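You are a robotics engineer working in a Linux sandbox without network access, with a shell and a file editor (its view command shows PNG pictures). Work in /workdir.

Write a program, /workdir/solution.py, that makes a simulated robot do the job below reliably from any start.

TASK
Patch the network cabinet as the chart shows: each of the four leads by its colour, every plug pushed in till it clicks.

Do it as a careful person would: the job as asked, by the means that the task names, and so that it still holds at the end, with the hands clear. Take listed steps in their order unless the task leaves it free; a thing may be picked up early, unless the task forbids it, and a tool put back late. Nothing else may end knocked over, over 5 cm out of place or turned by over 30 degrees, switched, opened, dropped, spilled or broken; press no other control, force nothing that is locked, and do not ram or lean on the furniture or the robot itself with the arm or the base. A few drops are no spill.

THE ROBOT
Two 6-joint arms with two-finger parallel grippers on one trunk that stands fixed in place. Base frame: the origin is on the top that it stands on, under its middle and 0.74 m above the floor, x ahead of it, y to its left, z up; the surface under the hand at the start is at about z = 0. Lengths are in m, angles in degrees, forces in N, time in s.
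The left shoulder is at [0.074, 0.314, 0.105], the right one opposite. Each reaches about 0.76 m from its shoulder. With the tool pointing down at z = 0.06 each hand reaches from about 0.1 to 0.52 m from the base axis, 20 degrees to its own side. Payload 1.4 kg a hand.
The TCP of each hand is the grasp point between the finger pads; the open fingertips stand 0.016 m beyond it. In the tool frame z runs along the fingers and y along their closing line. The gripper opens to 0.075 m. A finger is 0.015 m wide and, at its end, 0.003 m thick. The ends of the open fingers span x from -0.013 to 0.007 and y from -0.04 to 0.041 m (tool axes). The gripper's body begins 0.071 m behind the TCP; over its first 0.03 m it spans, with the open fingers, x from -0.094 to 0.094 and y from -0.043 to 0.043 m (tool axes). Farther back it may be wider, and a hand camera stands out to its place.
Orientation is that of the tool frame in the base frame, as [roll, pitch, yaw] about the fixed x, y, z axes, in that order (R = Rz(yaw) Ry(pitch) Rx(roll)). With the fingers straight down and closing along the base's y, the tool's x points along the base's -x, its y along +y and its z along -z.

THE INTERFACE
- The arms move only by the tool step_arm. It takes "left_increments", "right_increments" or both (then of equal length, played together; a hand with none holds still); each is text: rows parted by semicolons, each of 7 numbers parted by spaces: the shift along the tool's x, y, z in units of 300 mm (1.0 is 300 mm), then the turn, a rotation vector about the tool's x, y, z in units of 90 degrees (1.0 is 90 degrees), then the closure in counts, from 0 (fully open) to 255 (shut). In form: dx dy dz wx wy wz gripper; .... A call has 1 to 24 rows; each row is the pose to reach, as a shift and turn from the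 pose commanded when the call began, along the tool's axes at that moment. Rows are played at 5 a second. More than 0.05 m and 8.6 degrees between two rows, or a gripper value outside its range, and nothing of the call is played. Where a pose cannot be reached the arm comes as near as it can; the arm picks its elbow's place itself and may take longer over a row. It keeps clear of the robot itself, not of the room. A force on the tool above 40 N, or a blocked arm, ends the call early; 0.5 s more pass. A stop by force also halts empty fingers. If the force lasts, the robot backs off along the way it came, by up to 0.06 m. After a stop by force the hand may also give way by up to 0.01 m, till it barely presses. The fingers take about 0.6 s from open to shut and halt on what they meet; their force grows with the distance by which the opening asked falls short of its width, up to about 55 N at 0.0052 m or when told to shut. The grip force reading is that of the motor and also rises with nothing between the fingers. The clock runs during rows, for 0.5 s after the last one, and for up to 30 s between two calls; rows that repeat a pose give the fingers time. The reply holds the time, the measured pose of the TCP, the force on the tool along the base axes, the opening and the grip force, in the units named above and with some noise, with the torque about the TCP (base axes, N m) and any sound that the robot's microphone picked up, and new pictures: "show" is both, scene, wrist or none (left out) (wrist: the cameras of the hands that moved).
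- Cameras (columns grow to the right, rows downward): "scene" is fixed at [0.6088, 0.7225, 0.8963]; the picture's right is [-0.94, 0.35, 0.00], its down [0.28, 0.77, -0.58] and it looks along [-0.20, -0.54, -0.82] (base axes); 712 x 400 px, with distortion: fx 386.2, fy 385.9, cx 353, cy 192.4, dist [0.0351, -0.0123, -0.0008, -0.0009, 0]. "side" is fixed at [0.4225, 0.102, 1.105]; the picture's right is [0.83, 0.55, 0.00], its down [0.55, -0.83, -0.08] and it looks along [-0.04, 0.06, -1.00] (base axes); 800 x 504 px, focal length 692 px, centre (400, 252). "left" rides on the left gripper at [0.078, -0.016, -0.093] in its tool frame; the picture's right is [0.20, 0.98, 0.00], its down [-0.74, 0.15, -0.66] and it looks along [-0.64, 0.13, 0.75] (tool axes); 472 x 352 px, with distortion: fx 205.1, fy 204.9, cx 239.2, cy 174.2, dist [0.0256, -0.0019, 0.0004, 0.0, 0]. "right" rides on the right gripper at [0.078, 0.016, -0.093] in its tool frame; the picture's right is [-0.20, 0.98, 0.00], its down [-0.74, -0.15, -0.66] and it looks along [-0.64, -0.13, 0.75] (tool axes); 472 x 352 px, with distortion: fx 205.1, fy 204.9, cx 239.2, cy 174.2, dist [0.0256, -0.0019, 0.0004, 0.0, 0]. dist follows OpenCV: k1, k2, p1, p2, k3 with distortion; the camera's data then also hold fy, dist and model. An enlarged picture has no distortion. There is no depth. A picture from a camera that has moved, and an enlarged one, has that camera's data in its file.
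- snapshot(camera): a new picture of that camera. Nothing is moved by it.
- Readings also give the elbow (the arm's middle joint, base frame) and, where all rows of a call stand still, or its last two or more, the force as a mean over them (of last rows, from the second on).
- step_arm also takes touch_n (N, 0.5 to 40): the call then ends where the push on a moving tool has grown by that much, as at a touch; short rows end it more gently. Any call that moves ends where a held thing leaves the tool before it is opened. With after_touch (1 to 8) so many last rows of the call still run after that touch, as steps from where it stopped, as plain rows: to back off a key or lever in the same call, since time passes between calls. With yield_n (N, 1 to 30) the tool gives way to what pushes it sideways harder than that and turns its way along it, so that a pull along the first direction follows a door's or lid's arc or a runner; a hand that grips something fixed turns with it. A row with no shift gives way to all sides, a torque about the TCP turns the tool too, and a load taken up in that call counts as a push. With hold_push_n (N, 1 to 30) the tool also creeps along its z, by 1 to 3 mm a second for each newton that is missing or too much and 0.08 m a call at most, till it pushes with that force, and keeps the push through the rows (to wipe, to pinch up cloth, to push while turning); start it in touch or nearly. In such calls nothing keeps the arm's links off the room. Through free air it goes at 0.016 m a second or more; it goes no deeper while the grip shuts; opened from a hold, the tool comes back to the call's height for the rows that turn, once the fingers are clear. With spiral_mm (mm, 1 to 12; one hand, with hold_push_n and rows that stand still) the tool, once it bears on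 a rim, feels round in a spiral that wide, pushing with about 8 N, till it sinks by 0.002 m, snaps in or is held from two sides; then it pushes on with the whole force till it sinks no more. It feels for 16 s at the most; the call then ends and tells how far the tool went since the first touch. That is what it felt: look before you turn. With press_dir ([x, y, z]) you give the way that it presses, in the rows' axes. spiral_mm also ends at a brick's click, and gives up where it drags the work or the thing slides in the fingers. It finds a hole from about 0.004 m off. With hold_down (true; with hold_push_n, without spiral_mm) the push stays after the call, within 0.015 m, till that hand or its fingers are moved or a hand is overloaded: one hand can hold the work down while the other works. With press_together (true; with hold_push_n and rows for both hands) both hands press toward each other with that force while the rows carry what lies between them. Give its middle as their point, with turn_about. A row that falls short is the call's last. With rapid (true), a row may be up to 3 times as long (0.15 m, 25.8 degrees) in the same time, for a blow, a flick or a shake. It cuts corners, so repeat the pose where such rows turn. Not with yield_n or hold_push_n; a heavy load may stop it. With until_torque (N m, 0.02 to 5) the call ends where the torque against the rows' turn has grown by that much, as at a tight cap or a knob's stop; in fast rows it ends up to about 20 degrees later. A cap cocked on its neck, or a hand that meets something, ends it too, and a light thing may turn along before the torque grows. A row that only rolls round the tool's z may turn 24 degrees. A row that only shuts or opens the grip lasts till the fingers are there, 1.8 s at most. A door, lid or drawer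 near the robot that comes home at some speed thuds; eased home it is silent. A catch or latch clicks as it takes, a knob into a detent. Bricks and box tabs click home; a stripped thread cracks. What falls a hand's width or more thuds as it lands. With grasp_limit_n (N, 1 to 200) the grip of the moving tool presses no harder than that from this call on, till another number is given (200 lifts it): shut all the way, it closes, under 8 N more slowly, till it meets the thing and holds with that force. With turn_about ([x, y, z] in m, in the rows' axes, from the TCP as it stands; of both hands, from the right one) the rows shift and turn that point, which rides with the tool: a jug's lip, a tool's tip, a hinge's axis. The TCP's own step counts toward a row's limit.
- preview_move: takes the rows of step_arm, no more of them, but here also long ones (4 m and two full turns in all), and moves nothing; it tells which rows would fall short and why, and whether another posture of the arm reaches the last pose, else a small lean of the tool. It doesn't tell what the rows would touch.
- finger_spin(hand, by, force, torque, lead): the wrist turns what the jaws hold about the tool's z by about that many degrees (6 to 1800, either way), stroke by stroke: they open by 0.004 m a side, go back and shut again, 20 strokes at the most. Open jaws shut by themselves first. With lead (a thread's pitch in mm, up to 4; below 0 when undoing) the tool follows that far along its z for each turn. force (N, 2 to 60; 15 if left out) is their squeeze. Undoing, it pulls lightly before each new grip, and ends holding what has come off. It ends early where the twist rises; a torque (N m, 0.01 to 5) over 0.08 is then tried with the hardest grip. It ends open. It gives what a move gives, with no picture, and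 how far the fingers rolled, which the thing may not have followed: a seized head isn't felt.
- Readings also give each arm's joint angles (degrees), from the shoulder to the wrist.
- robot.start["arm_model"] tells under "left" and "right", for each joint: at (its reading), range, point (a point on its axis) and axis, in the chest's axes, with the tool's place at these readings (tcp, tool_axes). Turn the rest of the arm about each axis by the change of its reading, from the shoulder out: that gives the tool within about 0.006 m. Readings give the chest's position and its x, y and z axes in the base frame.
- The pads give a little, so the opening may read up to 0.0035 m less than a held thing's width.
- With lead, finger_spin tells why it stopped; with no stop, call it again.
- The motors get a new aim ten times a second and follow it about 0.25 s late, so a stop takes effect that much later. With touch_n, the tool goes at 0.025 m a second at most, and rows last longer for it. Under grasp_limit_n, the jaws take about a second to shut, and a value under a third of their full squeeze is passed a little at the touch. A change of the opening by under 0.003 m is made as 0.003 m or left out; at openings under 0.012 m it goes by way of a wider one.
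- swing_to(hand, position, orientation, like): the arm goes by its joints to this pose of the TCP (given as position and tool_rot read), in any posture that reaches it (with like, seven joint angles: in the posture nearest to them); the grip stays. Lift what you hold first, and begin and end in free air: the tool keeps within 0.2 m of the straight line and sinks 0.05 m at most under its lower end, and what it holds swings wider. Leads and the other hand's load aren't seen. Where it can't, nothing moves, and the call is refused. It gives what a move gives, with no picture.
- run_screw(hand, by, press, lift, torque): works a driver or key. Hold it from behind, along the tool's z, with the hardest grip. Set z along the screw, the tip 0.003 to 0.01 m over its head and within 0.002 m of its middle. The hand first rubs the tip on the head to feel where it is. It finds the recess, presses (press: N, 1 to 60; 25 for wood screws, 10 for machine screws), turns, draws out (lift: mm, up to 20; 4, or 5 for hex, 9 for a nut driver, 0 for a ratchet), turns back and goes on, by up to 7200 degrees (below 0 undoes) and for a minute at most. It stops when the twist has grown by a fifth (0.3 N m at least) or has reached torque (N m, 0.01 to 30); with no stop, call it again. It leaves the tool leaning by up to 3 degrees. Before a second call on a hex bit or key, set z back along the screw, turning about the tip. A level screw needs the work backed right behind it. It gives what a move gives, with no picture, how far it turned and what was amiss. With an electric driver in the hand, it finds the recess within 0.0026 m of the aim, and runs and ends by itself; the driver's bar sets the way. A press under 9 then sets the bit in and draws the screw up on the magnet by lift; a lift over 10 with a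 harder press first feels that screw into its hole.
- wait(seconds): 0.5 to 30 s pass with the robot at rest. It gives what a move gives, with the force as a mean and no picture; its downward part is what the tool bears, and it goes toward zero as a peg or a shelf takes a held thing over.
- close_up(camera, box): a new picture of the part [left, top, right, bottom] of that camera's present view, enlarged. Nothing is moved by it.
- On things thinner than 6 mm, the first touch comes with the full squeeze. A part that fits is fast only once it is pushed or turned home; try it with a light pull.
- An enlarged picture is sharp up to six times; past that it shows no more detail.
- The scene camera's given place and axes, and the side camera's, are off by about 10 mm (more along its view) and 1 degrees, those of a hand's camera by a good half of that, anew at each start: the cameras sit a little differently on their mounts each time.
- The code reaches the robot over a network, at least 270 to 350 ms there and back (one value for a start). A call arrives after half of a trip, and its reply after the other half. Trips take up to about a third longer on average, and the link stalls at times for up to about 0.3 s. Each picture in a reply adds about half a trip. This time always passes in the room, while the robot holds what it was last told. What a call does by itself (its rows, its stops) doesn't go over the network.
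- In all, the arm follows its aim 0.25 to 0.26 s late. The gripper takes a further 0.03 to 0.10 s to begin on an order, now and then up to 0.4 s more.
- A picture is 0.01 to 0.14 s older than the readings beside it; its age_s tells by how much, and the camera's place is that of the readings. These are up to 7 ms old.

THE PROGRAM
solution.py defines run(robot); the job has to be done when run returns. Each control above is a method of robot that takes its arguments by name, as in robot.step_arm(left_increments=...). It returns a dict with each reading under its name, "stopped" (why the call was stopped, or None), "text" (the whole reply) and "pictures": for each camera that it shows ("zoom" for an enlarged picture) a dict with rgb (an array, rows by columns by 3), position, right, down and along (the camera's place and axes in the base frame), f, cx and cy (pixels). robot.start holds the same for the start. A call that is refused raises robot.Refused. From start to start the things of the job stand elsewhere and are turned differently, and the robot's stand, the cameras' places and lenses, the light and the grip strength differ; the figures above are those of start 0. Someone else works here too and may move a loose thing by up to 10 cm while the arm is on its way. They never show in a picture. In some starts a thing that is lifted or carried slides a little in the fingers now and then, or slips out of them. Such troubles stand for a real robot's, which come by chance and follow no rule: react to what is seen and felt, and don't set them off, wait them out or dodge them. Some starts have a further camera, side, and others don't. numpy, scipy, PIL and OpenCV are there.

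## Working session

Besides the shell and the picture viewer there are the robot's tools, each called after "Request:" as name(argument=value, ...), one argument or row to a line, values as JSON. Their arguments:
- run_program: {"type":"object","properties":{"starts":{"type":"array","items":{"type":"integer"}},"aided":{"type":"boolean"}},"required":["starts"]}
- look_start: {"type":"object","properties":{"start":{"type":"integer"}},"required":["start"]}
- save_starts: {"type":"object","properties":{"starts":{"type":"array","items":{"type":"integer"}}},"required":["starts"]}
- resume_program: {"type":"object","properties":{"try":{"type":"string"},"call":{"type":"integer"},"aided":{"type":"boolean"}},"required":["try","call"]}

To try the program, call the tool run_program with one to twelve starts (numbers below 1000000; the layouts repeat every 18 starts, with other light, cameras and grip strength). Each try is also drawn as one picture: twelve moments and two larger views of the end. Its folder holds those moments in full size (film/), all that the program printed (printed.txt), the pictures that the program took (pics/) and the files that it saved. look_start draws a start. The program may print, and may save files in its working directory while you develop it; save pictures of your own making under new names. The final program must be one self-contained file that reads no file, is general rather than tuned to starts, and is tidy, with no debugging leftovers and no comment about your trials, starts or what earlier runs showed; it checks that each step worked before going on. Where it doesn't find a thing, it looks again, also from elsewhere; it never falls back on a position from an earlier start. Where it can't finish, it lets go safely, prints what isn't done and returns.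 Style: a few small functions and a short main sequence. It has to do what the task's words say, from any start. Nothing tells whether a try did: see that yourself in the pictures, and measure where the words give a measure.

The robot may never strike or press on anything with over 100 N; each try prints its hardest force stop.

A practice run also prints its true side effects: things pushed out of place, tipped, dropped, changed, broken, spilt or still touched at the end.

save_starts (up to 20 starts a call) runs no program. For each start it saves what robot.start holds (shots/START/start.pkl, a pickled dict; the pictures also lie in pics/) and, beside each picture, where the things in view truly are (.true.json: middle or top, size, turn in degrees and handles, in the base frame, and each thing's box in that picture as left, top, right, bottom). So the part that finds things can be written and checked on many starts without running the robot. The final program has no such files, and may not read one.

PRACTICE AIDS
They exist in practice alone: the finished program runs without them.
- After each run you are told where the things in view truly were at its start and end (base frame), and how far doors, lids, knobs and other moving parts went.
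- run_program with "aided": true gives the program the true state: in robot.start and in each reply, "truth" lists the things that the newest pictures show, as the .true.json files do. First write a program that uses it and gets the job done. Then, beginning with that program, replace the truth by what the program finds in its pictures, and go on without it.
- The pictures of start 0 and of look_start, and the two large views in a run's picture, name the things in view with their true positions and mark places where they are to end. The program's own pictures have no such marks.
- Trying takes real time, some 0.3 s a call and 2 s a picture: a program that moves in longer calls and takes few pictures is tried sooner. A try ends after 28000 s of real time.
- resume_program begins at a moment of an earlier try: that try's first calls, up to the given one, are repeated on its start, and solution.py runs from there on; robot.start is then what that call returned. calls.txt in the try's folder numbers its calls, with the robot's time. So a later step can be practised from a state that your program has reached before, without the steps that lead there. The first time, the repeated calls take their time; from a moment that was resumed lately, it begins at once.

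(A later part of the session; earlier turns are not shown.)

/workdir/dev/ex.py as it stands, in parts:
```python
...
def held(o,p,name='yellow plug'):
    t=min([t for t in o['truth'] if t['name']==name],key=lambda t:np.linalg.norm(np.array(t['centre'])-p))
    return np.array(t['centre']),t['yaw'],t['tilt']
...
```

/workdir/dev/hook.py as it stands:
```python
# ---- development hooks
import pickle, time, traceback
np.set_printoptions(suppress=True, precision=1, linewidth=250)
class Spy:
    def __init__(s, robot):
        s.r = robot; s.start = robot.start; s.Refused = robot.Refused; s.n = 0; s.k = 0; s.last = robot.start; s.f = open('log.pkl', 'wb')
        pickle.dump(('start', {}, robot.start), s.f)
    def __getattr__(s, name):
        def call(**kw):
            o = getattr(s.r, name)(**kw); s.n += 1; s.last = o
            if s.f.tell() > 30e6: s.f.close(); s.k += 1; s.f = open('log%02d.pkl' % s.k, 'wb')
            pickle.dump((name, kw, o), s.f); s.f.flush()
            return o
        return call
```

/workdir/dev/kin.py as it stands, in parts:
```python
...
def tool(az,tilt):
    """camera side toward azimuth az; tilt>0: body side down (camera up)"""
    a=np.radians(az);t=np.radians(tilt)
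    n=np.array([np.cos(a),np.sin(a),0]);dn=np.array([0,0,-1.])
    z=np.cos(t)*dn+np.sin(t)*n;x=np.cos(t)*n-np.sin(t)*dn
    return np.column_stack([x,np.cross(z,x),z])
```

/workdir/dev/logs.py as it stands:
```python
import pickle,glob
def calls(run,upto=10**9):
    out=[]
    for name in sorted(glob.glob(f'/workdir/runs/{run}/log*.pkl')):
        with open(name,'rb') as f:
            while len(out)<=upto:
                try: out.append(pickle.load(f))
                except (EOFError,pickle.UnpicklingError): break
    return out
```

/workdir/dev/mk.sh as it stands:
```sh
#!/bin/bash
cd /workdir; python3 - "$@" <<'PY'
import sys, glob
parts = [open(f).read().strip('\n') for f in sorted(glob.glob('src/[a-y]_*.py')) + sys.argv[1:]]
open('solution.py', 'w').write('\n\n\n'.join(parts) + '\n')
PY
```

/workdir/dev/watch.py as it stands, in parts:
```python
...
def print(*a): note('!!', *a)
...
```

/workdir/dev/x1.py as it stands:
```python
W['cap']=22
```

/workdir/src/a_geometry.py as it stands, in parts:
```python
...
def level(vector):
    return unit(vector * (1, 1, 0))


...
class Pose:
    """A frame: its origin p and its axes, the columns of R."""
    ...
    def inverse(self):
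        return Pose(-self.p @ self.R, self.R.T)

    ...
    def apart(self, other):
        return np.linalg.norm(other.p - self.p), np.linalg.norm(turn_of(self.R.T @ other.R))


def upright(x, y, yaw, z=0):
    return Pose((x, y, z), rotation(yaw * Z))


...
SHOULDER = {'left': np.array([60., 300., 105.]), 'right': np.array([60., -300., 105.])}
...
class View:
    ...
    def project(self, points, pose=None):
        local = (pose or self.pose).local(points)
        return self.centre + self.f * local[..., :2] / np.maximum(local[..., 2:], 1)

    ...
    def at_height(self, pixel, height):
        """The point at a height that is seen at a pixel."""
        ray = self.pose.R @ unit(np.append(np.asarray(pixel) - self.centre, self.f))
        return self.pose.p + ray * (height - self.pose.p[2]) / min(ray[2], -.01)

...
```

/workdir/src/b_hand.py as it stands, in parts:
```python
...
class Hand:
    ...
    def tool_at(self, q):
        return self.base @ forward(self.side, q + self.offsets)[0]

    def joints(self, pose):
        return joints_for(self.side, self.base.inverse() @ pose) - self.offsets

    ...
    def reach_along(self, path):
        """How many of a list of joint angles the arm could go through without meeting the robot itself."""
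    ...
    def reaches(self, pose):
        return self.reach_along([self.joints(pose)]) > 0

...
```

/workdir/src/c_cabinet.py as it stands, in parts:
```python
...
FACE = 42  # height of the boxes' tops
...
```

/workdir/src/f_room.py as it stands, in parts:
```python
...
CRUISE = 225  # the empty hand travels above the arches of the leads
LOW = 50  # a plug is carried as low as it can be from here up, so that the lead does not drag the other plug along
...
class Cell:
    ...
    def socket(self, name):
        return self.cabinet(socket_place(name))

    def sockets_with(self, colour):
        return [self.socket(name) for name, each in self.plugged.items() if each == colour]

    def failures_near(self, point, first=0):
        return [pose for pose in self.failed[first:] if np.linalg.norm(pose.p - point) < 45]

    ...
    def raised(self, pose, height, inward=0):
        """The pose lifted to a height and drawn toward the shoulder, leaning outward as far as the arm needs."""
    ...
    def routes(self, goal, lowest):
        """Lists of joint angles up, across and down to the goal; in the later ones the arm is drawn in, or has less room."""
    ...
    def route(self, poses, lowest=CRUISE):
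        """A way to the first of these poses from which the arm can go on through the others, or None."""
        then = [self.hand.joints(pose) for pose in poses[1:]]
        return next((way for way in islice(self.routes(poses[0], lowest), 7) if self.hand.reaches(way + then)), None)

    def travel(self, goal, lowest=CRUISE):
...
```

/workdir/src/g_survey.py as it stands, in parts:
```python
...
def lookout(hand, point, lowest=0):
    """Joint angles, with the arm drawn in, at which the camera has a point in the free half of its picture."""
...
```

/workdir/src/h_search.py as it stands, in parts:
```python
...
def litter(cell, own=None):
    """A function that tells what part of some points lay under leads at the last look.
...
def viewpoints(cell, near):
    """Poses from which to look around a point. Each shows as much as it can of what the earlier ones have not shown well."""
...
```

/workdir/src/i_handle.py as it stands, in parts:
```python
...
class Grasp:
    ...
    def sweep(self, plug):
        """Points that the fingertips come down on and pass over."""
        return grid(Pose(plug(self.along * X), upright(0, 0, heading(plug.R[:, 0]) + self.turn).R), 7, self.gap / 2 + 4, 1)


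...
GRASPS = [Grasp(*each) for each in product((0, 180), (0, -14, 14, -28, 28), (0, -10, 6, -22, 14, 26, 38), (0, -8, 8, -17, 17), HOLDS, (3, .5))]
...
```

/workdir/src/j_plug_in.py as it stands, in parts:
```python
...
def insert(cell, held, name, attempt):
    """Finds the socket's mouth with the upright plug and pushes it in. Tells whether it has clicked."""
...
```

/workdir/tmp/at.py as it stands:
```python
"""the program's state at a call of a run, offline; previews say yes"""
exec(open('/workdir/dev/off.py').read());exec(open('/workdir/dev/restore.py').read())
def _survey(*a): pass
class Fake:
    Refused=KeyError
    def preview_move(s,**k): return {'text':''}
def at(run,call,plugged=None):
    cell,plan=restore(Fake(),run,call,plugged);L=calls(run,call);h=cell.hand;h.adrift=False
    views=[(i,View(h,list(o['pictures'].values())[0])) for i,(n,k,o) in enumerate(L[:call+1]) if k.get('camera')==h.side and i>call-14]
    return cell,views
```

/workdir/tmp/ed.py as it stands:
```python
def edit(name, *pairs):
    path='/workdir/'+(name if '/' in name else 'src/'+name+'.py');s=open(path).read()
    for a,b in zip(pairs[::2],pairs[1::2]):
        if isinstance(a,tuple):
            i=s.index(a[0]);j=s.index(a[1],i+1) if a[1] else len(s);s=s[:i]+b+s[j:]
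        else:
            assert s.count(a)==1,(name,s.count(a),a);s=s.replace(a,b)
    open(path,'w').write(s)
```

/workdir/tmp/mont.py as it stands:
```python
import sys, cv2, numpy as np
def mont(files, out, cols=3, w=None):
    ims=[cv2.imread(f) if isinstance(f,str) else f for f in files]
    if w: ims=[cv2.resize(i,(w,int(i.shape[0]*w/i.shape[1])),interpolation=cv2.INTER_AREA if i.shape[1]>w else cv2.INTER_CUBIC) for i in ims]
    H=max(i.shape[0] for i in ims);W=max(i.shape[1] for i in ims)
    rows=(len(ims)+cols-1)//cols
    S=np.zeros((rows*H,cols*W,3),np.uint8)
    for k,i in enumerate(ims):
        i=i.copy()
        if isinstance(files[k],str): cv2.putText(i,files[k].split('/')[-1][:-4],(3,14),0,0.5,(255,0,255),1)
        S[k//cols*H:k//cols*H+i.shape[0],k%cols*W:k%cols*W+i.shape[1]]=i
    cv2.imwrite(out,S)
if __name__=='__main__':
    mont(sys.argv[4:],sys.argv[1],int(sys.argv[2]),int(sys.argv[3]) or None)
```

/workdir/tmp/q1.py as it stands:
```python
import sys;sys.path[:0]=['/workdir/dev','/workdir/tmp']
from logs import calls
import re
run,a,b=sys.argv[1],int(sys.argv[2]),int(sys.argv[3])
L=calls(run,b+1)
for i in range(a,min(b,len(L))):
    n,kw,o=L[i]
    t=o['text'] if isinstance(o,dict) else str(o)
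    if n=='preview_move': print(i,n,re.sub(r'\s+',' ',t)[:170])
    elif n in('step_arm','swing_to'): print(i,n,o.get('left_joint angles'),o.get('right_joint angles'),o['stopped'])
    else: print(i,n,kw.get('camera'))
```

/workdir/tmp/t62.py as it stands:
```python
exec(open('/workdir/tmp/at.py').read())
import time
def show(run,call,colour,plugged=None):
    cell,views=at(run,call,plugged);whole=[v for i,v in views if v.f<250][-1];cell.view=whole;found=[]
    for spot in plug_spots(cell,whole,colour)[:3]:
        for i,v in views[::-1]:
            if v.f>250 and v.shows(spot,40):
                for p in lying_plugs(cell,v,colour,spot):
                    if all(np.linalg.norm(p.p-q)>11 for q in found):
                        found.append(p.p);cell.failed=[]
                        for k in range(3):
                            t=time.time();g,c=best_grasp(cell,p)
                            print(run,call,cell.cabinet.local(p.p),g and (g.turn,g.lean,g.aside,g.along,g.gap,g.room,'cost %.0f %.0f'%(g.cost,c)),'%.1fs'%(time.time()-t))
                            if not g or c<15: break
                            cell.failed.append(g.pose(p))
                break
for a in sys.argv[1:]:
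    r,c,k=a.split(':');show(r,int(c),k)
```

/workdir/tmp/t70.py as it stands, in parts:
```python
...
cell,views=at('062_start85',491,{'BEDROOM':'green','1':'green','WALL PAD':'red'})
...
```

```bash
cd /workdir && cat > tmp/e71.py <<'E'
import sys;sys.path.insert(0,'/workdir/tmp')
from ed import edit
edit('f_room',
 ('DETOURS = ','\n\ndef finger_edges'),
 '''DETOURS = ((0, 0, 1), (0, 70, 1), (70, 0, 1), (70, 70, 1), (150, 150, 1), (0, 0, 0), (70, 70, 0), (150, 150, 0), (70, 150, 1),
           (150, 70, 1), (230, 230, 1), (230, 230, 0))  # how far the arm is drawn in at either end, and whether it goes straight up
''',
 ('    def raised(self','        for lean in'),
 '''    def raised(self, pose, height, inward=0, sector=180):
        """The pose lifted to a height, drawn in and swung into a sector ahead, leaning outward as far as the arm needs."""
        shoulder, swivel = Pose(SHOULDER[self.hand.side]), self.hand.joints(pose)[0]
        pose = shoulder @ upright(0, 0, np.clip(swivel, -sector, sector) - swivel) @ shoulder.inverse() @ pose
        out = level(pose.p - shoulder.p)
        place = pose.p + max(height - pose.p[2], 0) * Z - inward * out
''',
 '''                stops = (start, steep * height, 0), (start, height, first), (goal, height, last), (goal, steep * height, 0)
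''','''                sector = 180 if steep else 70
                stops = (start, steep * height), (start, height, first, sector), (goal, height, last, sector), (goal, steep * height)
''',
 '''        return next((way for way in islice(self.routes(poses[0], lowest), 7) if self.hand.reaches(way + then)), None)
''','''        for way in islice(self.routes(poses[0], lowest), 8):
            reach = self.hand.reach_along(way + then)
            if reach >= len(way):
                return way if reach == len(way + then) else None
        return None
''')
edit('j_plug_in',
 '''        beyond = [pose + -4 * cell.cabinet.R[:, 1] for pose in path]
        if cell.hand.reaches([cell.hand.joints(pose) for pose in beyond]) and cell.route(beyond, LOW):
''','''        if cell.route([pose + -4 * cell.cabinet.R[:, 1] for pose in path], LOW):
''',
 'hand.reaches([hand.joints(aim + -6 * Z)])','hand.reaches(aim + -6 * Z)',
 '''    return tip + (mouth - view.at_height(view.project(view.tool(held.tip)), FACE + .5)) * (1, 1, 0)
''','''    found = tip + (mouth - view.at_height(view.project(view.tool(held.tip)), FACE + .5)) * (1, 1, 0)
    error = (found - cell.socket(name)) * (1, 1, 0)
    return found - error * max(1 - STRAY / np.linalg.norm(error), 0)
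''',
 '''SUNK = 1.9''','''STRAY = 5  # the calibrated arm is off by no more than this
SUNK = 1.9''')
edit('g_survey','(60 * np.sign(SHOULDER[other.side][1]), -25, 88, 86, 90, 0)','(60 * np.sign(SHOULDER[other.side][1]), 0, 70, 86, 90, 0)')
edit('y_main','''    cell.travel(next(viewpoints(cell, cell.cabinet.p), cell.hand.target))
''','''    cell.travel(next(viewpoints(cell, cell.cabinet.p), cell.hand.tool_at(lookout(cell.hand, cell.cabinet.p, CRUISE))))
''')
edit('i_handle',
 ('def best_grasp(','    for grasp in sorted(grasps'),
 '''def best_grasp(cell, plug, grasps=GRASPS, inertia=0):
    """The cheapest grasp that has room and that the arm can get to, with its cost.

    Leads in the way and failures make it dearer, and `inertia` for each degree that the hand has to turn.
    """
    covered, here, refused = litter(cell, plug), cell.hand.target, []

    def cost(grasp):
        pose = grasp.pose(plug)
        tried = sum(np.exp(-(np.divide(pose.apart(each), (10, 25)) ** 2).sum()) for each in cell.failures_near(plug.p))
        return grasp.cost + 500 * covered(grasp.sweep(plug)) + 30 * tried + inertia * here.apart(pose)[1]

''',
 'def best_plug(cell, colour, near=None, most=2):','def best_plug(cell, colour, near=None, inertia=0):',
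 '''    choices = [(plug, *best_grasp(cell, plug)) for plug in islice(plugs, 1 if cell.sockets_with(colour) else most)]
''','''    most = 1 if inertia or cell.sockets_with(colour) else 2
    choices = [(plug, *best_grasp(cell, plug, GRASPS, inertia)) for plug in islice(plugs, most)]
''',
 'best_plug(cell, colour, last, 1 if attempt else 2)','best_plug(cell, colour, last, attempt / 6)')
E
python3 tmp/e71.py && dev/mk.sh && python3 tmp/lint.py; python3 tmp/t70.py | head -3; python3 tmp/t62.py 062_start80:922:red
```

```text
undefined set() unused {'run'}
[-88.   21.   96.   57.5  82.5 113.7] [137.7 -93.9  53.6] 10.551539229696125
(np.int64(13), np.float64(10.6), array([ 69. , -62.2, 283.5]))
-40 210 0 [-76.1 -16.1  90.2  84.5  92.2   1.2] 4
062_start80 922 [169.9  12.1  12.2] (208, 0, 0, 8, 28, 3, 'cost 50 51') 0.6s
062_start80 922 [169.9  12.1  12.2] (0, 0, -8, 20, 20, 3, 'cost 59 59') 0.8s
062_start80 922 [169.9  12.1  12.2] (-14, 0, -17, -6, 21, 3, 'cost 36 63') 0.9s
```

```bash
cd /workdir && dev/mk.sh dev/hook.py dev/watch.py dev/x1.py
```

```text
(no output)
```

Request:
run_program(
  starts=[103,98,94,91,90,81,82,83,84,87,121,85],
  aided=true,
)

```text
start 103: the program ran to its end; ended at 904 s after 838 calls; force stops 0; side effects: none; picture: runs/063_start103/film.png
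truly, at the start (base frame, m): yellow lead middle [0.411, 0.289, 0.005]; yellow plug middle [0.32, 0.359, 0.006], turned -116.0 degrees; yellow plug middle [0.307, 0.312, 0.006], turned -121.0 degrees; green lead middle [0.404, 0.336, 0.003]; green plug middle [0.403, 0.444, 0.006], turned -164.0 degrees; green plug middle [0.36, 0.438, 0.006], turned -170.0 degrees; red lead middle [0.123, -0.012, 0.003]; red plug middle [0.085, 0.091, 0.006], turned -148.0 degrees; red plug middle [0.048, 0.068, 0.006], turned -148.0 degrees; black lead middle [0.194, -0.198, 0.003]; black plug middle [0.122, -0.117, 0.006], turned -127.0 degrees; black plug middle [0.096, -0.152, 0.006], turned -127.0 degrees; network cabinet middle [0.308, 0.108, 0.021], turned -135.0 degrees; patch chart middle [0.577, 0.011, 0.133], turned -136.0 degrees
truly, at the end (base frame, m): yellow lead middle [0.417, 0.233, 0.105]; yellow plug middle [0.419, 0.156, 0.055], turned 45.0 degrees; yellow plug middle [0.343, 0.201, 0.055], turned 43.0 degrees; green lead middle [0.382, 0.117, 0.076]; green plug middle [0.305, 0.161, 0.055], turned -134.0 degrees; green plug middle [0.354, 0.091, 0.055], turned -133.0 degrees; red lead middle [0.287, 0.075, 0.125]; red plug middle [0.322, 0.059, 0.055], turned -135.0 degrees; red plug middle [0.265, 0.122, 0.055], turned -135.0 degrees; black lead middle [0.253, 0.027, 0.154]; black plug middle [0.269, 0.006, 0.057], turned -134.0 degrees; black plug middle [0.22, 0.076, 0.057], turned -45.0 degrees; network cabinet middle [0.308, 0.108, 0.021], turned -135.0 degrees; patch chart middle [0.577, 0.011, 0.133], turned -136.0 degrees

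start 98: the program ran to its end; ended at 18 s after 11 calls; force stops 1, the hardest at 46 N; side effects: none; picture: runs/063_start98/film.png
truly, at the start (base frame, m): yellow lead middle [0.602, 0.276, 0.003]; yellow plug middle [0.563, 0.38, 0.006], turned -148.0 degrees; yellow plug middle [0.526, 0.356, 0.006], turned -148.0 degrees; green lead middle [0.635, 0.496, 0.003]; green plug middle [0.544, 0.558, 0.006], turned -113.0 degrees; green plug middle [0.527, 0.517, 0.006], turned -113.0 degrees; red lead middle [0.26, 0.013, 0.003]; red plug middle [0.191, 0.099, 0.006], turned -130.0 degrees; red plug middle [0.163, 0.065, 0.006], turned -130.0 degrees; black lead middle [0.14, 0.0, 0.003]; black plug middle [0.094, 0.098, 0.006], turned -143.0 degrees; black plug middle [0.059, 0.072, 0.006], turned -143.0 degrees; network cabinet middle [0.401, 0.185, 0.021], turned -129.0 degrees; patch chart middle [0.67, 0.078, 0.133], turned -141.0 degrees
truly, at the end (base frame, m): yellow lead middle [0.602, 0.276, 0.003]; yellow plug middle [0.563, 0.38, 0.006], turned -148.0 degrees; yellow plug middle [0.526, 0.356, 0.006], turned -148.0 degrees; green lead middle [0.635, 0.496, 0.003]; green plug middle [0.544, 0.558, 0.006], turned -113.0 degrees; green plug middle [0.527, 0.517, 0.006], turned -113.0 degrees; red lead middle [0.26, 0.013, 0.003]; red plug middle [0.191, 0.099, 0.006], turned -130.0 degrees; red plug middle [0.163, 0.065, 0.006], turned -130.0 degrees; black lead middle [0.14, 0.0, 0.003]; black plug middle [0.094, 0.098, 0.006], turned -143.0 degrees; black plug middle [0.059, 0.072, 0.006], turned -143.0 degrees; network cabinet middle [0.401, 0.185, 0.021], turned -129.0 degrees

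start 94: the program ran to its end; ended at 815 s after 665 calls; force stops 0; side effects: none; picture: runs/063_start94/film.png
truly, at the start (base frame, m): yellow lead middle [0.348, -0.021, 0.003]; yellow plug middle [0.261, 0.047, 0.006], turned -116.0 degrees; yellow plug middle [0.241, 0.007, 0.006], turned -116.0 degrees; green lead middle [0.47, 0.075, 0.003]; green plug middle [0.383, 0.136, 0.006], turned -122.0 degrees; green plug middle [0.36, 0.099, 0.006], turned -122.0 degrees; red lead middle [0.356, -0.504, 0.003]; red plug middle [0.249, -0.476, 0.006], turned -93.0 degrees; red plug middle [0.247, -0.52, 0.006], turned -93.0 degrees; black lead middle [0.228, -0.429, 0.003]; black plug middle [0.122, -0.449, 0.006], turned -67.0 degrees; black plug middle [0.139, -0.49, 0.006], turned -67.0 degrees; network cabinet middle [0.297, -0.218, 0.021], turned -113.0 degrees; patch chart middle [0.59, -0.179, 0.133], turned -93.0 degrees
truly, at the end (base frame, m): yellow lead middle [0.377, -0.085, 0.124]; yellow plug middle [0.296, -0.119, 0.055], turned -113.0 degrees; yellow plug middle [0.382, -0.132, 0.055], turned -112.0 degrees; green lead middle [0.357, -0.156, 0.068]; green plug middle [0.274, -0.169, 0.055], turned -113.0 degrees; green plug middle [0.346, -0.217, 0.055], turned -112.0 degrees; red lead middle [0.307, -0.285, 0.127]; red plug middle [0.328, -0.259, 0.055], turned -113.0 degrees; red plug middle [0.252, -0.221, 0.055], turned -114.0 degrees; black lead middle [0.282, -0.328, 0.146]; black plug middle [0.299, -0.327, 0.057], turned -113.0 degrees; black plug middle [0.227, -0.28, 0.056], turned -23.0 degrees; network cabinet middle [0.297, -0.218, 0.021], turned -113.0 degrees; patch chart middle [0.59, -0.179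, 0.133], turned -93.0 degrees

start 91: the program ran to its end; ended at 1092 s after 956 calls; force stops 1, the hardest at 43 N; side effects: none; picture: runs/063_start91/film.png
truly, at the start (base frame, m): yellow lead middle [0.273, -0.112, 0.003]; yellow plug middle [0.164, -0.132, 0.006], turned -68.0 degrees; yellow plug middle [0.18, -0.173, 0.006], turned -68.0 degrees; green lead middle [0.22, 0.038, 0.003]; green plug middle [0.116, 0.001, 0.006], turned -59.0 degrees; green plug middle [0.139, -0.037, 0.006], turned -59.0 degrees; red lead middle [0.327, -0.628, 0.003]; red plug middle [0.219, -0.605, 0.006], turned -91.0 degrees; red plug middle [0.219, -0.649, 0.006], turned -91.0 degrees; black lead middle [0.162, -0.645, 0.003]; black plug middle [0.077, -0.579, 0.006], turned -83.0 degrees; black plug middle [0.082, -0.623, 0.006], turned -83.0 degrees; patch chart middle [0.499, -0.332, 0.133], turned -98.0 degrees; network cabinet middle [0.241, -0.385, 0.021], turned -99.0 degrees
truly, at the end (base frame, m): yellow lead middle [0.261, -0.332, 0.131]; yellow plug middle [0.215, -0.29, 0.055], turned 81.0 degrees; yellow plug middle [0.302, -0.281, 0.055], turned -101.0 degrees; green lead middle [0.283, -0.304, 0.067]; green plug middle [0.206, -0.344, 0.056], turned -99.0 degrees; green plug middle [0.288, -0.372, 0.055], turned -97.0 degrees; red lead middle [0.276, -0.447, 0.115]; red plug middle [0.281, -0.417, 0.055], turned -99.0 degrees; red plug middle [0.198, -0.398, 0.056], turned -99.0 degrees; black lead middle [0.228, -0.533, 0.072]; black plug middle [0.269, -0.49, 0.057], turned -99.0 degrees; black plug middle [0.188, -0.463, 0.057], turned -99.0 degrees; patch chart middle [0.499, -0.332, 0.133], turned -98.0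 degrees; network cabinet middle [0.24, -0.385, 0.021], turned -99.0 degrees

start 90: the program ran to its end; ended at 865 s after 737 calls; force stops 0; side effects: none; picture: runs/063_start90/film.png
truly, at the start (base frame, m): yellow lead middle [0.531, 0.318, 0.003]; yellow plug middle [0.501, 0.425, 0.006], turned -153.0 degrees; yellow plug middle [0.462, 0.405, 0.006], turned -153.0 degrees; green lead middle [0.632, 0.413, 0.003]; green plug middle [0.574, 0.507, 0.006], turned -137.0 degrees; green plug middle [0.542, 0.476, 0.006], turned -137.0 degrees; red lead middle [0.192, 0.008, 0.003]; red plug middle [0.133, 0.101, 0.006], turned -136.0 degrees; red plug middle [0.101, 0.07, 0.006], turned -136.0 degrees; black lead middle [0.257, -0.179, 0.003]; black plug middle [0.167, -0.119, 0.006], turned -112.0 degrees; black plug middle [0.15, -0.16, 0.006], turned -112.0 degrees; patch chart middle [0.591, -0.086, 0.133], turned -137.0 degrees; network cabinet middle [0.381, 0.13, 0.021], turned -139.0 degrees
truly, at the end (base frame, m): yellow lead middle [0.497, 0.208, 0.144]; yellow plug middle [0.424, 0.22, 0.055], turned -139.0 degrees; yellow plug middle [0.496, 0.169, 0.055], turned -138.0 degrees; green lead middle [0.438, 0.13, 0.123]; green plug middle [0.382, 0.183, 0.055], turned -139.0 degrees; green plug middle [0.426, 0.109, 0.055], turned -139.0 degrees; red lead middle [0.358, 0.096, 0.156]; red plug middle [0.392, 0.08, 0.055], turned -140.0 degrees; red plug middle [0.34, 0.147, 0.055], turned -139.0 degrees; black lead middle [0.342, 0.068, 0.149]; black plug middle [0.335, 0.031, 0.057], turned -137.0 degrees; black plug middle [0.292, 0.105, 0.057], turned -49.0 degrees; network cabinet middle [0.382, 0.13,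 0.021], turned -139.0 degrees

start 81: the program ran to its end; ended at 1249 s after 1092 calls; force stops 0; side effects: none; picture: runs/063_start81/film.png
truly, at the start (base frame, m): yellow lead middle [0.235, -0.052, 0.003]; yellow plug middle [0.15, -0.113, 0.006], turned -54.0 degrees; yellow plug middle [0.176, -0.148, 0.006], turned -54.0 degrees; green lead middle [0.253, 0.15, 0.003]; green plug middle [0.153, 0.103, 0.006], turned -53.0 degrees; green plug middle [0.179, 0.067, 0.006], turned -54.0 degrees; red lead middle [0.44, -0.3, 0.003]; red plug middle [0.338, -0.342, 0.006], turned -57.0 degrees; red plug middle [0.362, -0.378, 0.006], turned -57.0 degrees; black lead middle [0.57, -0.347, 0.003]; black plug middle [0.477, -0.402, 0.006], turned -48.0 degrees; black plug middle [0.506, -0.435, 0.006], turned -48.0 degrees; network cabinet middle [0.425, -0.099, 0.021], turned -70.0 degrees; patch chart middle [0.616, 0.088, 0.133], turned -43.0 degrees
truly, at the end (base frame, m): yellow lead middle [0.387, 0.055, 0.07]; yellow plug middle [0.357, -0.028, 0.055], turned -70.0 degrees; yellow plug middle [0.429, 0.021, 0.055], turned -69.0 degrees; green lead middle [0.443, -0.019, 0.105]; green plug middle [0.376, -0.08, 0.055], turned -70.0 degrees; green plug middle [0.461, -0.066, 0.056], turned -70.0 degrees; red lead middle [0.47, -0.129, 0.12]; red plug middle [0.477, -0.107, 0.055], turned -70.0 degrees; red plug middle [0.395, -0.133, 0.055], turned -70.0 degrees; black lead middle [0.476, -0.185, 0.154]; black plug middle [0.502, -0.177, 0.058], turned -69.0 degrees; black plug middle [0.419, -0.193, 0.057], turned 20.0 degrees; network cabinet middle [0.426, -0.099, 0.021], turned -70.0 degrees; patch chart middle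 [0.616, 0.088, 0.133], turned -43.0 degrees

start 82: the program ran to its end; ended at 24 s after 15 calls; force stops 1, the hardest at 40 N; side effects: none; picture: runs/063_start82/film.png
truly, at the start (base frame, m): yellow lead middle [0.139, -0.046, 0.003]; yellow plug middle [0.059, -0.124, 0.006], turned -31.0 degrees; yellow plug middle [0.096, -0.147, 0.006], turned -31.0 degrees; green lead middle [0.213, 0.129, 0.003]; green plug middle [0.127, 0.06, 0.006], turned -40.0 degrees; green plug middle [0.16, 0.032, 0.006], turned -40.0 degrees; red lead middle [0.653, -0.224, 0.003]; red plug middle [0.564, -0.275, 0.006], turned -57.0 degrees; red plug middle [0.588, -0.312, 0.006], turned -57.0 degrees; black lead middle [0.62, -0.41, 0.003]; black plug middle [0.519, -0.45, 0.006], turned -57.0 degrees; black plug middle [0.543, -0.487, 0.006], turned -57.0 degrees; network cabinet middle [0.374, -0.15, 0.021], turned -70.0 degrees; patch chart middle [0.629, 0.029, 0.133], turned -46.0 degrees
truly, at the end (base frame, m): yellow lead middle [0.139, -0.046, 0.003]; yellow plug middle [0.059, -0.124, 0.006], turned -31.0 degrees; yellow plug middle [0.096, -0.147, 0.006], turned -31.0 degrees; green lead middle [0.213, 0.129, 0.003]; green plug middle [0.127, 0.06, 0.006], turned -40.0 degrees; green plug middle [0.16, 0.032, 0.006], turned -40.0 degrees; red lead middle [0.653, -0.224, 0.003]; red plug middle [0.564, -0.275, 0.006], turned -57.0 degrees; red plug middle [0.588, -0.312, 0.006], turned -57.0 degrees; black lead middle [0.62, -0.41, 0.003]; black plug middle [0.519, -0.45, 0.006], turned -57.0 degrees; black plug middle [0.543, -0.487, 0.006], turned -57.0 degrees; network cabinet middle [0.374, -0.15, 0.021], turned -70.0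 degrees

start 83: the program ran to its end; ended at 852 s after 717 calls; force stops 0; side effects: none; picture: runs/063_start83/film.png
truly, at the start (base frame, m): yellow lead middle [0.304, 0.115, 0.003]; yellow plug middle [0.203, 0.071, 0.006], turned -55.0 degrees; yellow plug middle [0.228, 0.035, 0.006], turned -55.0 degrees; green lead middle [0.095, 0.014, 0.003]; green plug middle [0.055, -0.089, 0.006], turned -10.0 degrees; green plug middle [0.098, -0.097, 0.006], turned -10.0 degrees; red lead middle [0.546, -0.332, 0.003]; red plug middle [0.464, -0.406, 0.006], turned -36.0 degrees; red plug middle [0.5, -0.432, 0.006], turned -36.0 degrees; black lead middle [0.561, -0.443, 0.003]; black plug middle [0.466, -0.495, 0.006], turned -50.0 degrees; black plug middle [0.494, -0.529, 0.006], turned -50.0 degrees; network cabinet middle [0.329, -0.189, 0.021], turned -54.0 degrees; patch chart middle [0.596, 0.0, 0.133], turned -50.0 degrees
truly, at the end (base frame, m): yellow lead middle [0.312, -0.114, 0.141]; yellow plug middle [0.244, -0.139, 0.055], turned -54.0 degrees; yellow plug middle [0.3, -0.071, 0.055], turned -55.0 degrees; green lead middle [0.291, -0.131, 0.141]; green plug middle [0.276, -0.184, 0.055], turned -55.0 degrees; green plug middle [0.354, -0.146, 0.055], turned -53.0 degrees; red lead middle [0.368, -0.21, 0.117]; red plug middle [0.381, -0.183, 0.055], turned -54.0 degrees; red plug middle [0.308, -0.228, 0.056], turned -54.0 degrees; black lead middle [0.397, -0.261, 0.154]; black plug middle [0.424, -0.243, 0.057], turned -54.0 degrees; black plug middle [0.346, -0.281, 0.057], turned 35.0 degrees; network cabinet middle [0.329, -0.188, 0.021], turned -54.0 degrees; patch chart middle [0.596, 0.0, 0.133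], turned -50.0 degrees

start 84: the program ran to its end; ended at 778 s after 668 calls; force stops 0; side effects: none; picture: runs/063_start84/film.png
truly, at the start (base frame, m): yellow lead middle [0.356, 0.122, 0.003]; yellow plug middle [0.278, 0.046, 0.006], turned -37.0 degrees; yellow plug middle [0.313, 0.02, 0.006], turned -37.0 degrees; green lead middle [0.226, 0.023, 0.003]; green plug middle [0.142, -0.034, 0.006], turned -61.0 degrees; green plug middle [0.164, -0.072, 0.006], turned -61.0 degrees; red lead middle [0.599, -0.215, 0.003]; red plug middle [0.556, -0.317, 0.006], turned -9.0 degrees; red plug middle [0.599, -0.324, 0.006], turned -9.0 degrees; black lead middle [0.627, -0.359, 0.003]; black plug middle [0.533, -0.414, 0.006], turned -45.0 degrees; black plug middle [0.564, -0.445, 0.006], turned -45.0 degrees; patch chart middle [0.572, 0.086, 0.133], turned -58.0 degrees; network cabinet middle [0.386, -0.184, 0.021], turned -48.0 degrees
truly, at the end (base frame, m): yellow lead middle [0.318, -0.086, 0.155]; yellow plug middle [0.297, -0.143, 0.055], turned -48.0 degrees; yellow plug middle [0.346, -0.071, 0.055], turned -48.0 degrees; green lead middle [0.323, -0.159, 0.072]; green plug middle [0.334, -0.185, 0.055], turned -48.0 degrees; green plug middle [0.406, -0.139, 0.055], turned -48.0 degrees; red lead middle [0.433, -0.212, 0.15]; red plug middle [0.437, -0.173, 0.055], turned -48.0 degrees; red plug middle [0.371, -0.226, 0.055], turned -48.0 degrees; black lead middle [0.465, -0.256, 0.153]; black plug middle [0.487, -0.229, 0.057], turned -48.0 degrees; black plug middle [0.413, -0.275, 0.057], turned 42.0 degrees; network cabinet middle [0.387, -0.184, 0.021], turned -48.0 degrees

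start 87: the program ran to its end; ended at 879 s after 728 calls; force stops 0; side effects: none; picture: runs/063_start87/film.png
truly, at the start (base frame, m): yellow lead middle [0.257, -0.14, 0.003]; yellow plug middle [0.148, -0.149, 0.006], turned -69.0 degrees; yellow plug middle [0.164, -0.19, 0.006], turned -69.0 degrees; green lead middle [0.379, -0.117, 0.003]; green plug middle [0.293, -0.048, 0.006], turned -117.0 degrees; green plug middle [0.273, -0.087, 0.006], turned -117.0 degrees; red lead middle [0.198, -0.541, 0.003]; red plug middle [0.088, -0.523, 0.006], turned -84.0 degrees; red plug middle [0.093, -0.567, 0.006], turned -84.0 degrees; black lead middle [0.41, -0.767, 0.003]; black plug middle [0.342, -0.682, 0.006], turned -130.0 degrees; black plug middle [0.314, -0.716, 0.006], turned -130.0 degrees; network cabinet middle [0.324, -0.369, 0.021], turned -94.0 degrees; patch chart middle [0.595, -0.314, 0.133], turned -86.0 degrees
truly, at the end (base frame, m): yellow lead middle [0.353, -0.324, 0.109]; yellow plug middle [0.29, -0.276, 0.055], turned 87.0 degrees; yellow plug middle [0.376, -0.261, 0.055], turned -95.0 degrees; green lead middle [0.383, -0.32, 0.096]; green plug middle [0.37, -0.353, 0.055], turned -92.0 degrees; green plug middle [0.287, -0.331, 0.055], turned 86.0 degrees; red lead middle [0.349, -0.424, 0.109]; red plug middle [0.367, -0.398, 0.055], turned -94.0 degrees; red plug middle [0.283, -0.387, 0.055], turned -93.0 degrees; black lead middle [0.336, -0.469, 0.154]; black plug middle [0.362, -0.472, 0.057], turned -93.0 degrees; black plug middle [0.279, -0.452, 0.057], turned -4.0 degrees; network cabinet middle [0.324, -0.369, 0.021], turned -94.0 degrees; patch chart middle [0.595, -0.314, 0.133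], turned -86.0 degrees

start 121: the program ran to its end; ended at 1117 s after 985 calls; force stops 0; side effects: none; picture: runs/063_start121/film.png
truly, at the start (base frame, m): yellow lead middle [0.411, 0.289, 0.005]; yellow plug middle [0.32, 0.359, 0.006], turned -116.0 degrees; yellow plug middle [0.307, 0.312, 0.006], turned -121.0 degrees; green lead middle [0.404, 0.336, 0.003]; green plug middle [0.403, 0.444, 0.006], turned -164.0 degrees; green plug middle [0.36, 0.438, 0.006], turned -170.0 degrees; red lead middle [0.123, -0.012, 0.003]; red plug middle [0.085, 0.091, 0.006], turned -148.0 degrees; red plug middle [0.048, 0.068, 0.006], turned -148.0 degrees; black lead middle [0.194, -0.198, 0.003]; black plug middle [0.122, -0.117, 0.006], turned -127.0 degrees; black plug middle [0.096, -0.152, 0.006], turned -127.0 degrees; network cabinet middle [0.308, 0.108, 0.021], turned -135.0 degrees; patch chart middle [0.577, 0.011, 0.133], turned -136.0 degrees
truly, at the end (base frame, m): yellow lead middle [0.366, 0.126, 0.089]; yellow plug middle [0.343, 0.2, 0.055], turned 44.0 degrees; yellow plug middle [0.419, 0.156, 0.055], turned -135.0 degrees; green lead middle [0.388, 0.114, 0.097]; green plug middle [0.305, 0.162, 0.056], turned -134.0 degrees; green plug middle [0.354, 0.091, 0.055], turned -134.0 degrees; red lead middle [0.279, 0.064, 0.151]; red plug middle [0.322, 0.058, 0.055], turned -136.0 degrees; red plug middle [0.265, 0.122, 0.055], turned -135.0 degrees; black lead middle [0.249, 0.025, 0.153]; black plug middle [0.269, 0.006, 0.057], turned -135.0 degrees; black plug middle [0.22, 0.076, 0.057], turned -45.0 degrees; network cabinet middle [0.308, 0.108, 0.021], turned -135.0 degrees; patch chart middle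 [0.577, 0.011, 0.133], turned -136.0 degrees

start 85: the program ran to its end; ended at 1147 s after 979 calls; force stops 0; side effects: none; picture: runs/063_start85/film.png
truly, at the start (base frame, m): yellow lead middle [0.411, 0.289, 0.005]; yellow plug middle [0.32, 0.359, 0.006], turned -116.0 degrees; yellow plug middle [0.307, 0.312, 0.006], turned -121.0 degrees; green lead middle [0.404, 0.336, 0.003]; green plug middle [0.403, 0.444, 0.006], turned -164.0 degrees; green plug middle [0.36, 0.438, 0.006], turned -170.0 degrees; red lead middle [0.123, -0.012, 0.003]; red plug middle [0.085, 0.091, 0.006], turned -148.0 degrees; red plug middle [0.048, 0.068, 0.006], turned -148.0 degrees; black lead middle [0.194, -0.198, 0.003]; black plug middle [0.122, -0.117, 0.006], turned -127.0 degrees; black plug middle [0.096, -0.152, 0.006], turned -127.0 degrees; network cabinet middle [0.308, 0.108, 0.021], turned -135.0 degrees; patch chart middle [0.577, 0.011, 0.133], turned -136.0 degrees
truly, at the end (base frame, m): yellow lead middle [0.413, 0.223, 0.125]; yellow plug middle [0.344, 0.201, 0.055], turned 45.0 degrees; yellow plug middle [0.419, 0.156, 0.055], turned 46.0 degrees; green lead middle [0.386, 0.119, 0.078]; green plug middle [0.305, 0.162, 0.055], turned -135.0 degrees; green plug middle [0.354, 0.091, 0.055], turned -133.0 degrees; red lead middle [0.288, 0.071, 0.123]; red plug middle [0.322, 0.059, 0.055], turned -136.0 degrees; red plug middle [0.266, 0.123, 0.055], turned -135.0 degrees; black lead middle [0.247, 0.026, 0.154]; black plug middle [0.269, 0.006, 0.057], turned -135.0 degrees; black plug middle [0.22, 0.076, 0.057], turned -45.0 degrees; network cabinet middle [0.308, 0.108, 0.021], turned -135.0 degrees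; patch chart middle [0.577, 0.011, 0.133], turned -136.0 degrees
```

```bash
cd /workdir; dev/mk.sh; python3 tmp/q1.py 063_start98 1 13 | cut -c1-220; python3 tmp/q1.py 063_start82 11 16 | cut -c1-220; ls runs/063_start82/film runs/063_start98/film; python3 - <<'E'
import sys,glob;sys.path[:0]=['/workdir/dev','/workdir/tmp']
from mont import mont;import cv2
ims=[cv2.imread(sorted(glob.glob(f'/workdir/runs/{r}/film/[01]*s.png'))[k]) for r in('063_start98','063_start82') for k in (0,-1)]
mont(ims,'/workdir/tmp/m.png',2,640)
E
```

```text
1 step_arm [0.3, 24.7, 0.0, 74.6, 80.4, 89.8, 0.5] [12.1, 24.4, 0.0, 73.4, 81.9, 89.7, 11.9] None
2 step_arm [-6.3, -19.0, 0.0, 104.4, 84.8, 89.8, -0.6] [12.1, 24.4, 0.0, 73.4, 81.9, 89.7, 11.9] None
3 step_arm [-6.0, -25.2, 0.0, 88.5, 85.6, 89.7, -0.3] [12.1, 24.4, 0.0, 73.4, 81.9, 89.7, 11.9] None
4 step_arm [-6.0, -25.2, 0.0, 88.5, 85.6, 89.7, -0.3] [12.0, 24.4, 0.0, 73.4, 81.9, 89.7, 11.9] None
5 step_arm [-6.0, -25.2, 0.0, 88.5, 85.6, 89.7, -0.3] [6.7, -20.1, 0.0, 106.0, 84.4, 90.1, 0.7] None
6 step_arm [-6.0, -25.2, 0.0, 88.5, 85.6, 89.7, -0.3] [5.6, -25.2, 0.0, 88.0, 86.1, 89.7, -0.3] None
7 step_arm [14.3, -25.3, 0.0, 100.4, 85.7, 89.9, -0.4] [5.6, -25.2, 0.0, 88.0, 86.1, 89.7, -0.3] None
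8 snapshot left
9 step_arm [17.1, -25.2, 0.0, 94.3, 85.7, 89.7, -0.5] [5.6, -25.2, 0.0, 88.0, 86.1, 89.7, -0.3] None
10 close_up left
11 step_arm [17.1, -25.1, 0.0, 94.3, 85.7, 89.6, -0.5] [-54.5, -2.4, 0.0, 71.7, 88.4, 86.6, -5.1] stopped in row 10 (right hand): the force on the tool passed its limit at 46 N (the readings are from after the stop); the
11 step_arm [52.1, -25.2, 0.0, 86.2, 85.8, 89.9, 0.1] [15.0, -24.9, 0.0, 99.5, 86.1, 89.8, -0.5] None
12 snapshot right
13 step_arm [52.1, -25.2, 0.0, 86.2, 85.8, 89.9, 0.1] [23.8, -24.8, 0.0, 99.8, 86.2, 89.8, -0.2] None
14 close_up right
15 step_arm [-53.5, -2.2, 0.0, 71.6, 89.3, 85.5, -5.0] [23.8, -24.9, 0.0, 99.8, 86.2, 89.7, -0.3] stopped in row 16 (left hand): the force on the tool passed its limit at 40 N (the readings are from after the stop); the 
runs/063_start82/film:
00_0s.png
01_0s.png
02_6s.png
03_6s.png
04_12s.png
05_12s.png
06_17s.png
07_17s.png
08_24s.png
09_24s.png
10_24s.png
11_24s.png

runs/063_start98/film:
00_0s.png
01_0s.png
02_5s.png
03_5s.png
04_5s.png
05_10s.png
06_10s.png
07_18s.png
08_18s.png
09_18s.png
10_18s.png
11_18s.png
```

View /workdir/tmp/m.png

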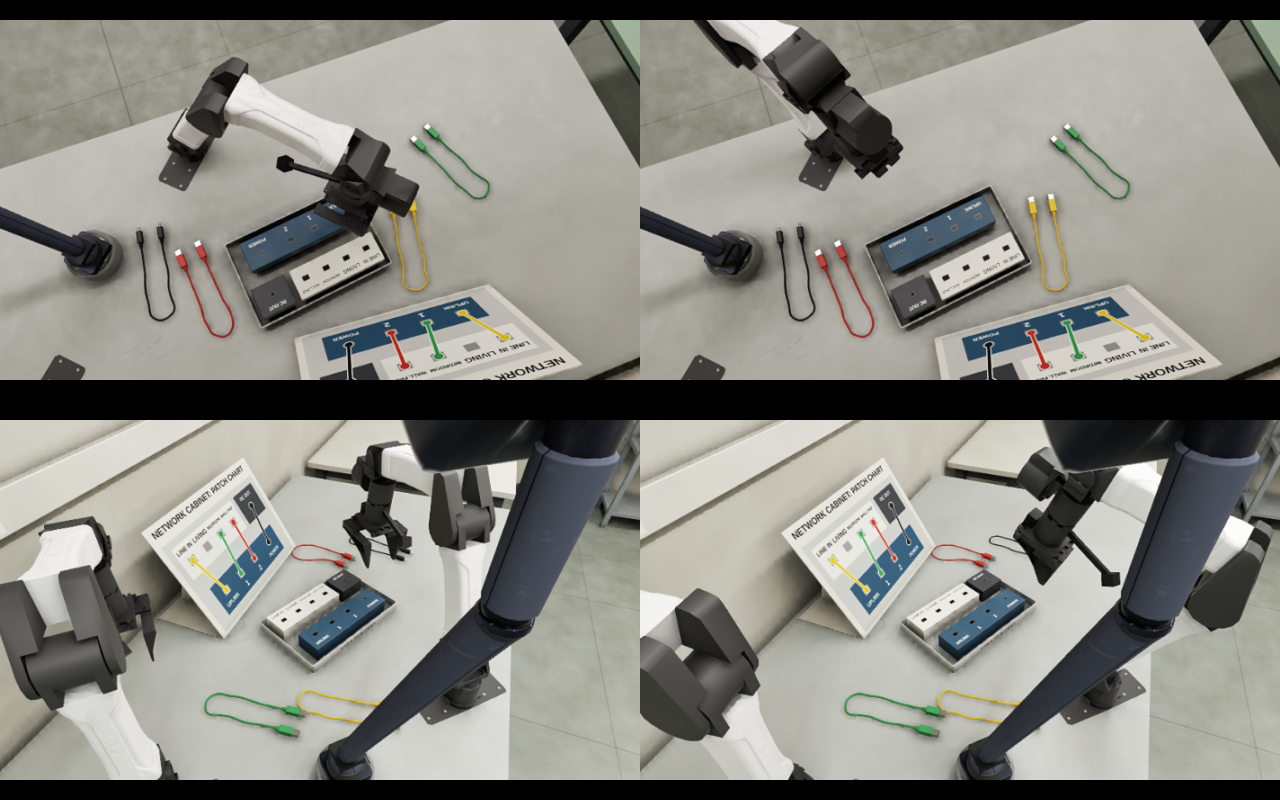

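```bash
cd /workdir && python3 - <<'E'
import sys,glob,re;sys.path[:0]=['/workdir/dev','/workdir/tmp']
from logs import calls
L=calls('063_start98',12);print(L[11][1]);print(L[11][2]['text'][:1500])
print([ (j['range']) for j in L[0][2]['arm_model']['right']['joints']] if 'joints' in L[0][2]['arm_model']['right'] else L[0][2]['arm_model']['right'].keys())
for d in sorted(glob.glob('runs/063*')):
    L=calls(d[5:],30)
    for i,(n,k,o) in enumerate(L):
        if n=='step_arm':
            s='left' if 'left_increments' in k else 'right'
            q=o[s+'_joint angles']
            if q[0]<-50 and abs(q[1])<5: print(d,i,q,o[s+'_contact_force'],o[s+'_position'],o['stopped'] and 1);break
E
```

```text
{'right_increments': '-0.02628 -0.07494 0.01090 0.03745 0.00777 0.06319 255;-0.04410 -0.15642 0.01848 0.07412 0.01549 0.12684 255;-0.05239 -0.24336 0.02213 0.11002 0.02310 0.19094 255;-0.05024 -0.33446 0.02132 0.14514 0.03056 0.25549 255;-0.03685 -0.42824 0.01561 0.17948 0.03780 0.32049 255;-0.01162 -0.52305 0.00465 0.21304 0.04479 0.38592 255;0.02585 -0.61709 -0.01180 0.24581 0.05145 0.45178 255;0.07576 -0.70848 -0.03383 0.27779 0.05774 0.51807 255;0.13804 -0.79526 -0.06141 0.30897 0.06359 0.58478 255;0.21240 -0.87544 -0.09434 0.33936 0.06895 0.65191 255'}
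time: 18.1
left_position: [0.2298, 0.2471, 0.2508]
left_tool_rot: [-179.9, 25.1, 162.4]
left_contact_force: [-0.2, 0.9, -1.0]
left_ft_torque: [-0.02, 0.0, 0.01]
left_finger_gap: 0.0
left_grip_force: 36.8
left_joint angles: [17.1, -25.1, 0.0, 94.3, 85.7, 89.6, -0.5]
left_elbow: [-0.0281, 0.327, 0.3442]
right_position: [0.2204, -0.5146, 0.2727]
right_tool_rot: [178.7, 22.6, 131.0]
right_contact_force: [-4.7, 6.7, -4.6]
right_ft_torque: [-0.84, -0.56, 0.19]
right_finger_gap: 0.0
right_grip_force: 0.0
right_joint angles: [-54.5, -2.4, 0.0, 71.7, 88.4, 86.6, -5.1]
right_elbow: [0.0651, -0.3069, 0.369]
right joints allow a turn about the tool's z of: [130.0, -120.0]
chest position: [-0.0001, -0.0001, 0.1049]
chest axes: [[1.0, 0.0, 0.0], [0.0, 1.0, 0.0], [0.0, 0.0, 1.0]]
stops so far: 1, the hardest at 46 N
stopped in row 10 (right hand): the force on the tool passed its limit at 46 N (the readings are from after the stop); the commanded pose is now the measured one
dict_keys(['at', 'range', 'point', 'axis', 'slides', 'tcp', 'tool_axes'])
runs/063_start103 11 [-59.3, -0.4, 0.0, 69.7, 89.1, 88.8, -2.1] [-2.1, 14.6, -7.6] [0.2012, -0.5347, 0.2718] None
runs/063_start121 11 [-59.8, -0.4, 0.0, 70.0, 88.8, 89.3, -1.2] [-0.8, 5.6, 3.1] [0.1989, -0.5368, 0.271] None
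runs/063_start81 15 [-60.0, -0.2, 0.0, 70.1, 85.8, 90.1, -0.3] [0.7, 1.6, 2.6] [0.2032, 0.5492, 0.2721] None
runs/063_start82 15 [-53.5, -2.2, 0.0, 71.6, 89.3, 85.5, -5.0] [0.0, 1.2, 1.0] [0.2247, 0.5069, 0.2717] 1
runs/063_start83 4 [-51.5, 3.0, 0.0, 100.1, 77.0, 90.4, -51.2] [0.8, 0.4, -0.1] [0.1926, -0.524, 0.1316] None
runs/063_start84 13 [-60.0, -0.2, 0.0, 70.0, 86.0, 90.1, -0.1] [-0.2, 1.3, 1.6] [0.2032, 0.5484, 0.2726] None
runs/063_start85 11 [-59.9, -0.7, 0.0, 70.7, 88.2, 89.4, -0.9] [-0.9, 4.3, -0.6] [0.1987, -0.5373, 0.2702] None
runs/063_start87 13 [-60.0, -0.1, 0.0, 70.2, 85.8, 90.2, 0.0] [-1.4, -3.1, -3.8] [0.203, 0.5492, 0.2716] None
runs/063_start90 11 [-59.9, -0.7, 0.0, 71.5, 85.5, 90.1, 0.1] [-0.6, 1.5, -1.7] [0.2026, -0.5465, 0.2685] None
runs/063_start91 17 [-59.7, 0.1, 0.0, 69.8, 86.1, 90.5, 0.0] [-0.2, -1.5, -4.1] [0.2042, 0.5491, 0.2721] None
runs/063_start94 15 [-59.8, -0.2, 0.0, 69.7, 86.4, 90.2, 0.0] [-0.8, -1.2, -3.5] [0.203, 0.5471, 0.2738] None
runs/063_start98 11 [-54.5, -2.4, 0.0, 71.7, 88.4, 86.6, -5.1] [-4.7, 6.7, -4.6] [0.2204, -0.5146, 0.2727] 1
```

```bash
cd /workdir && python3 - <<'E'
import sys,glob;sys.path[:0]=['/workdir/dev','/workdir/tmp']
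from mont import mont;import cv2,numpy as np
from logs import calls
ims=[]
for r,s in(('063_start98','right'),('063_start82','left'),('063_start103','right')):
    P=calls(r,1)[0][2]['pictures']
    ims.append(P[s]['rgb'][...,::-1]);ims.append(P['scene']['rgb'][...,::-1]);ims.append(cv2.imread(f'runs/{r}/film.png')[600:,640:])
mont([np.ascontiguousarray(i) for i in ims],'/workdir/tmp/m.png',3,480)
E
ls shots | wc -l
```

```text
18
```

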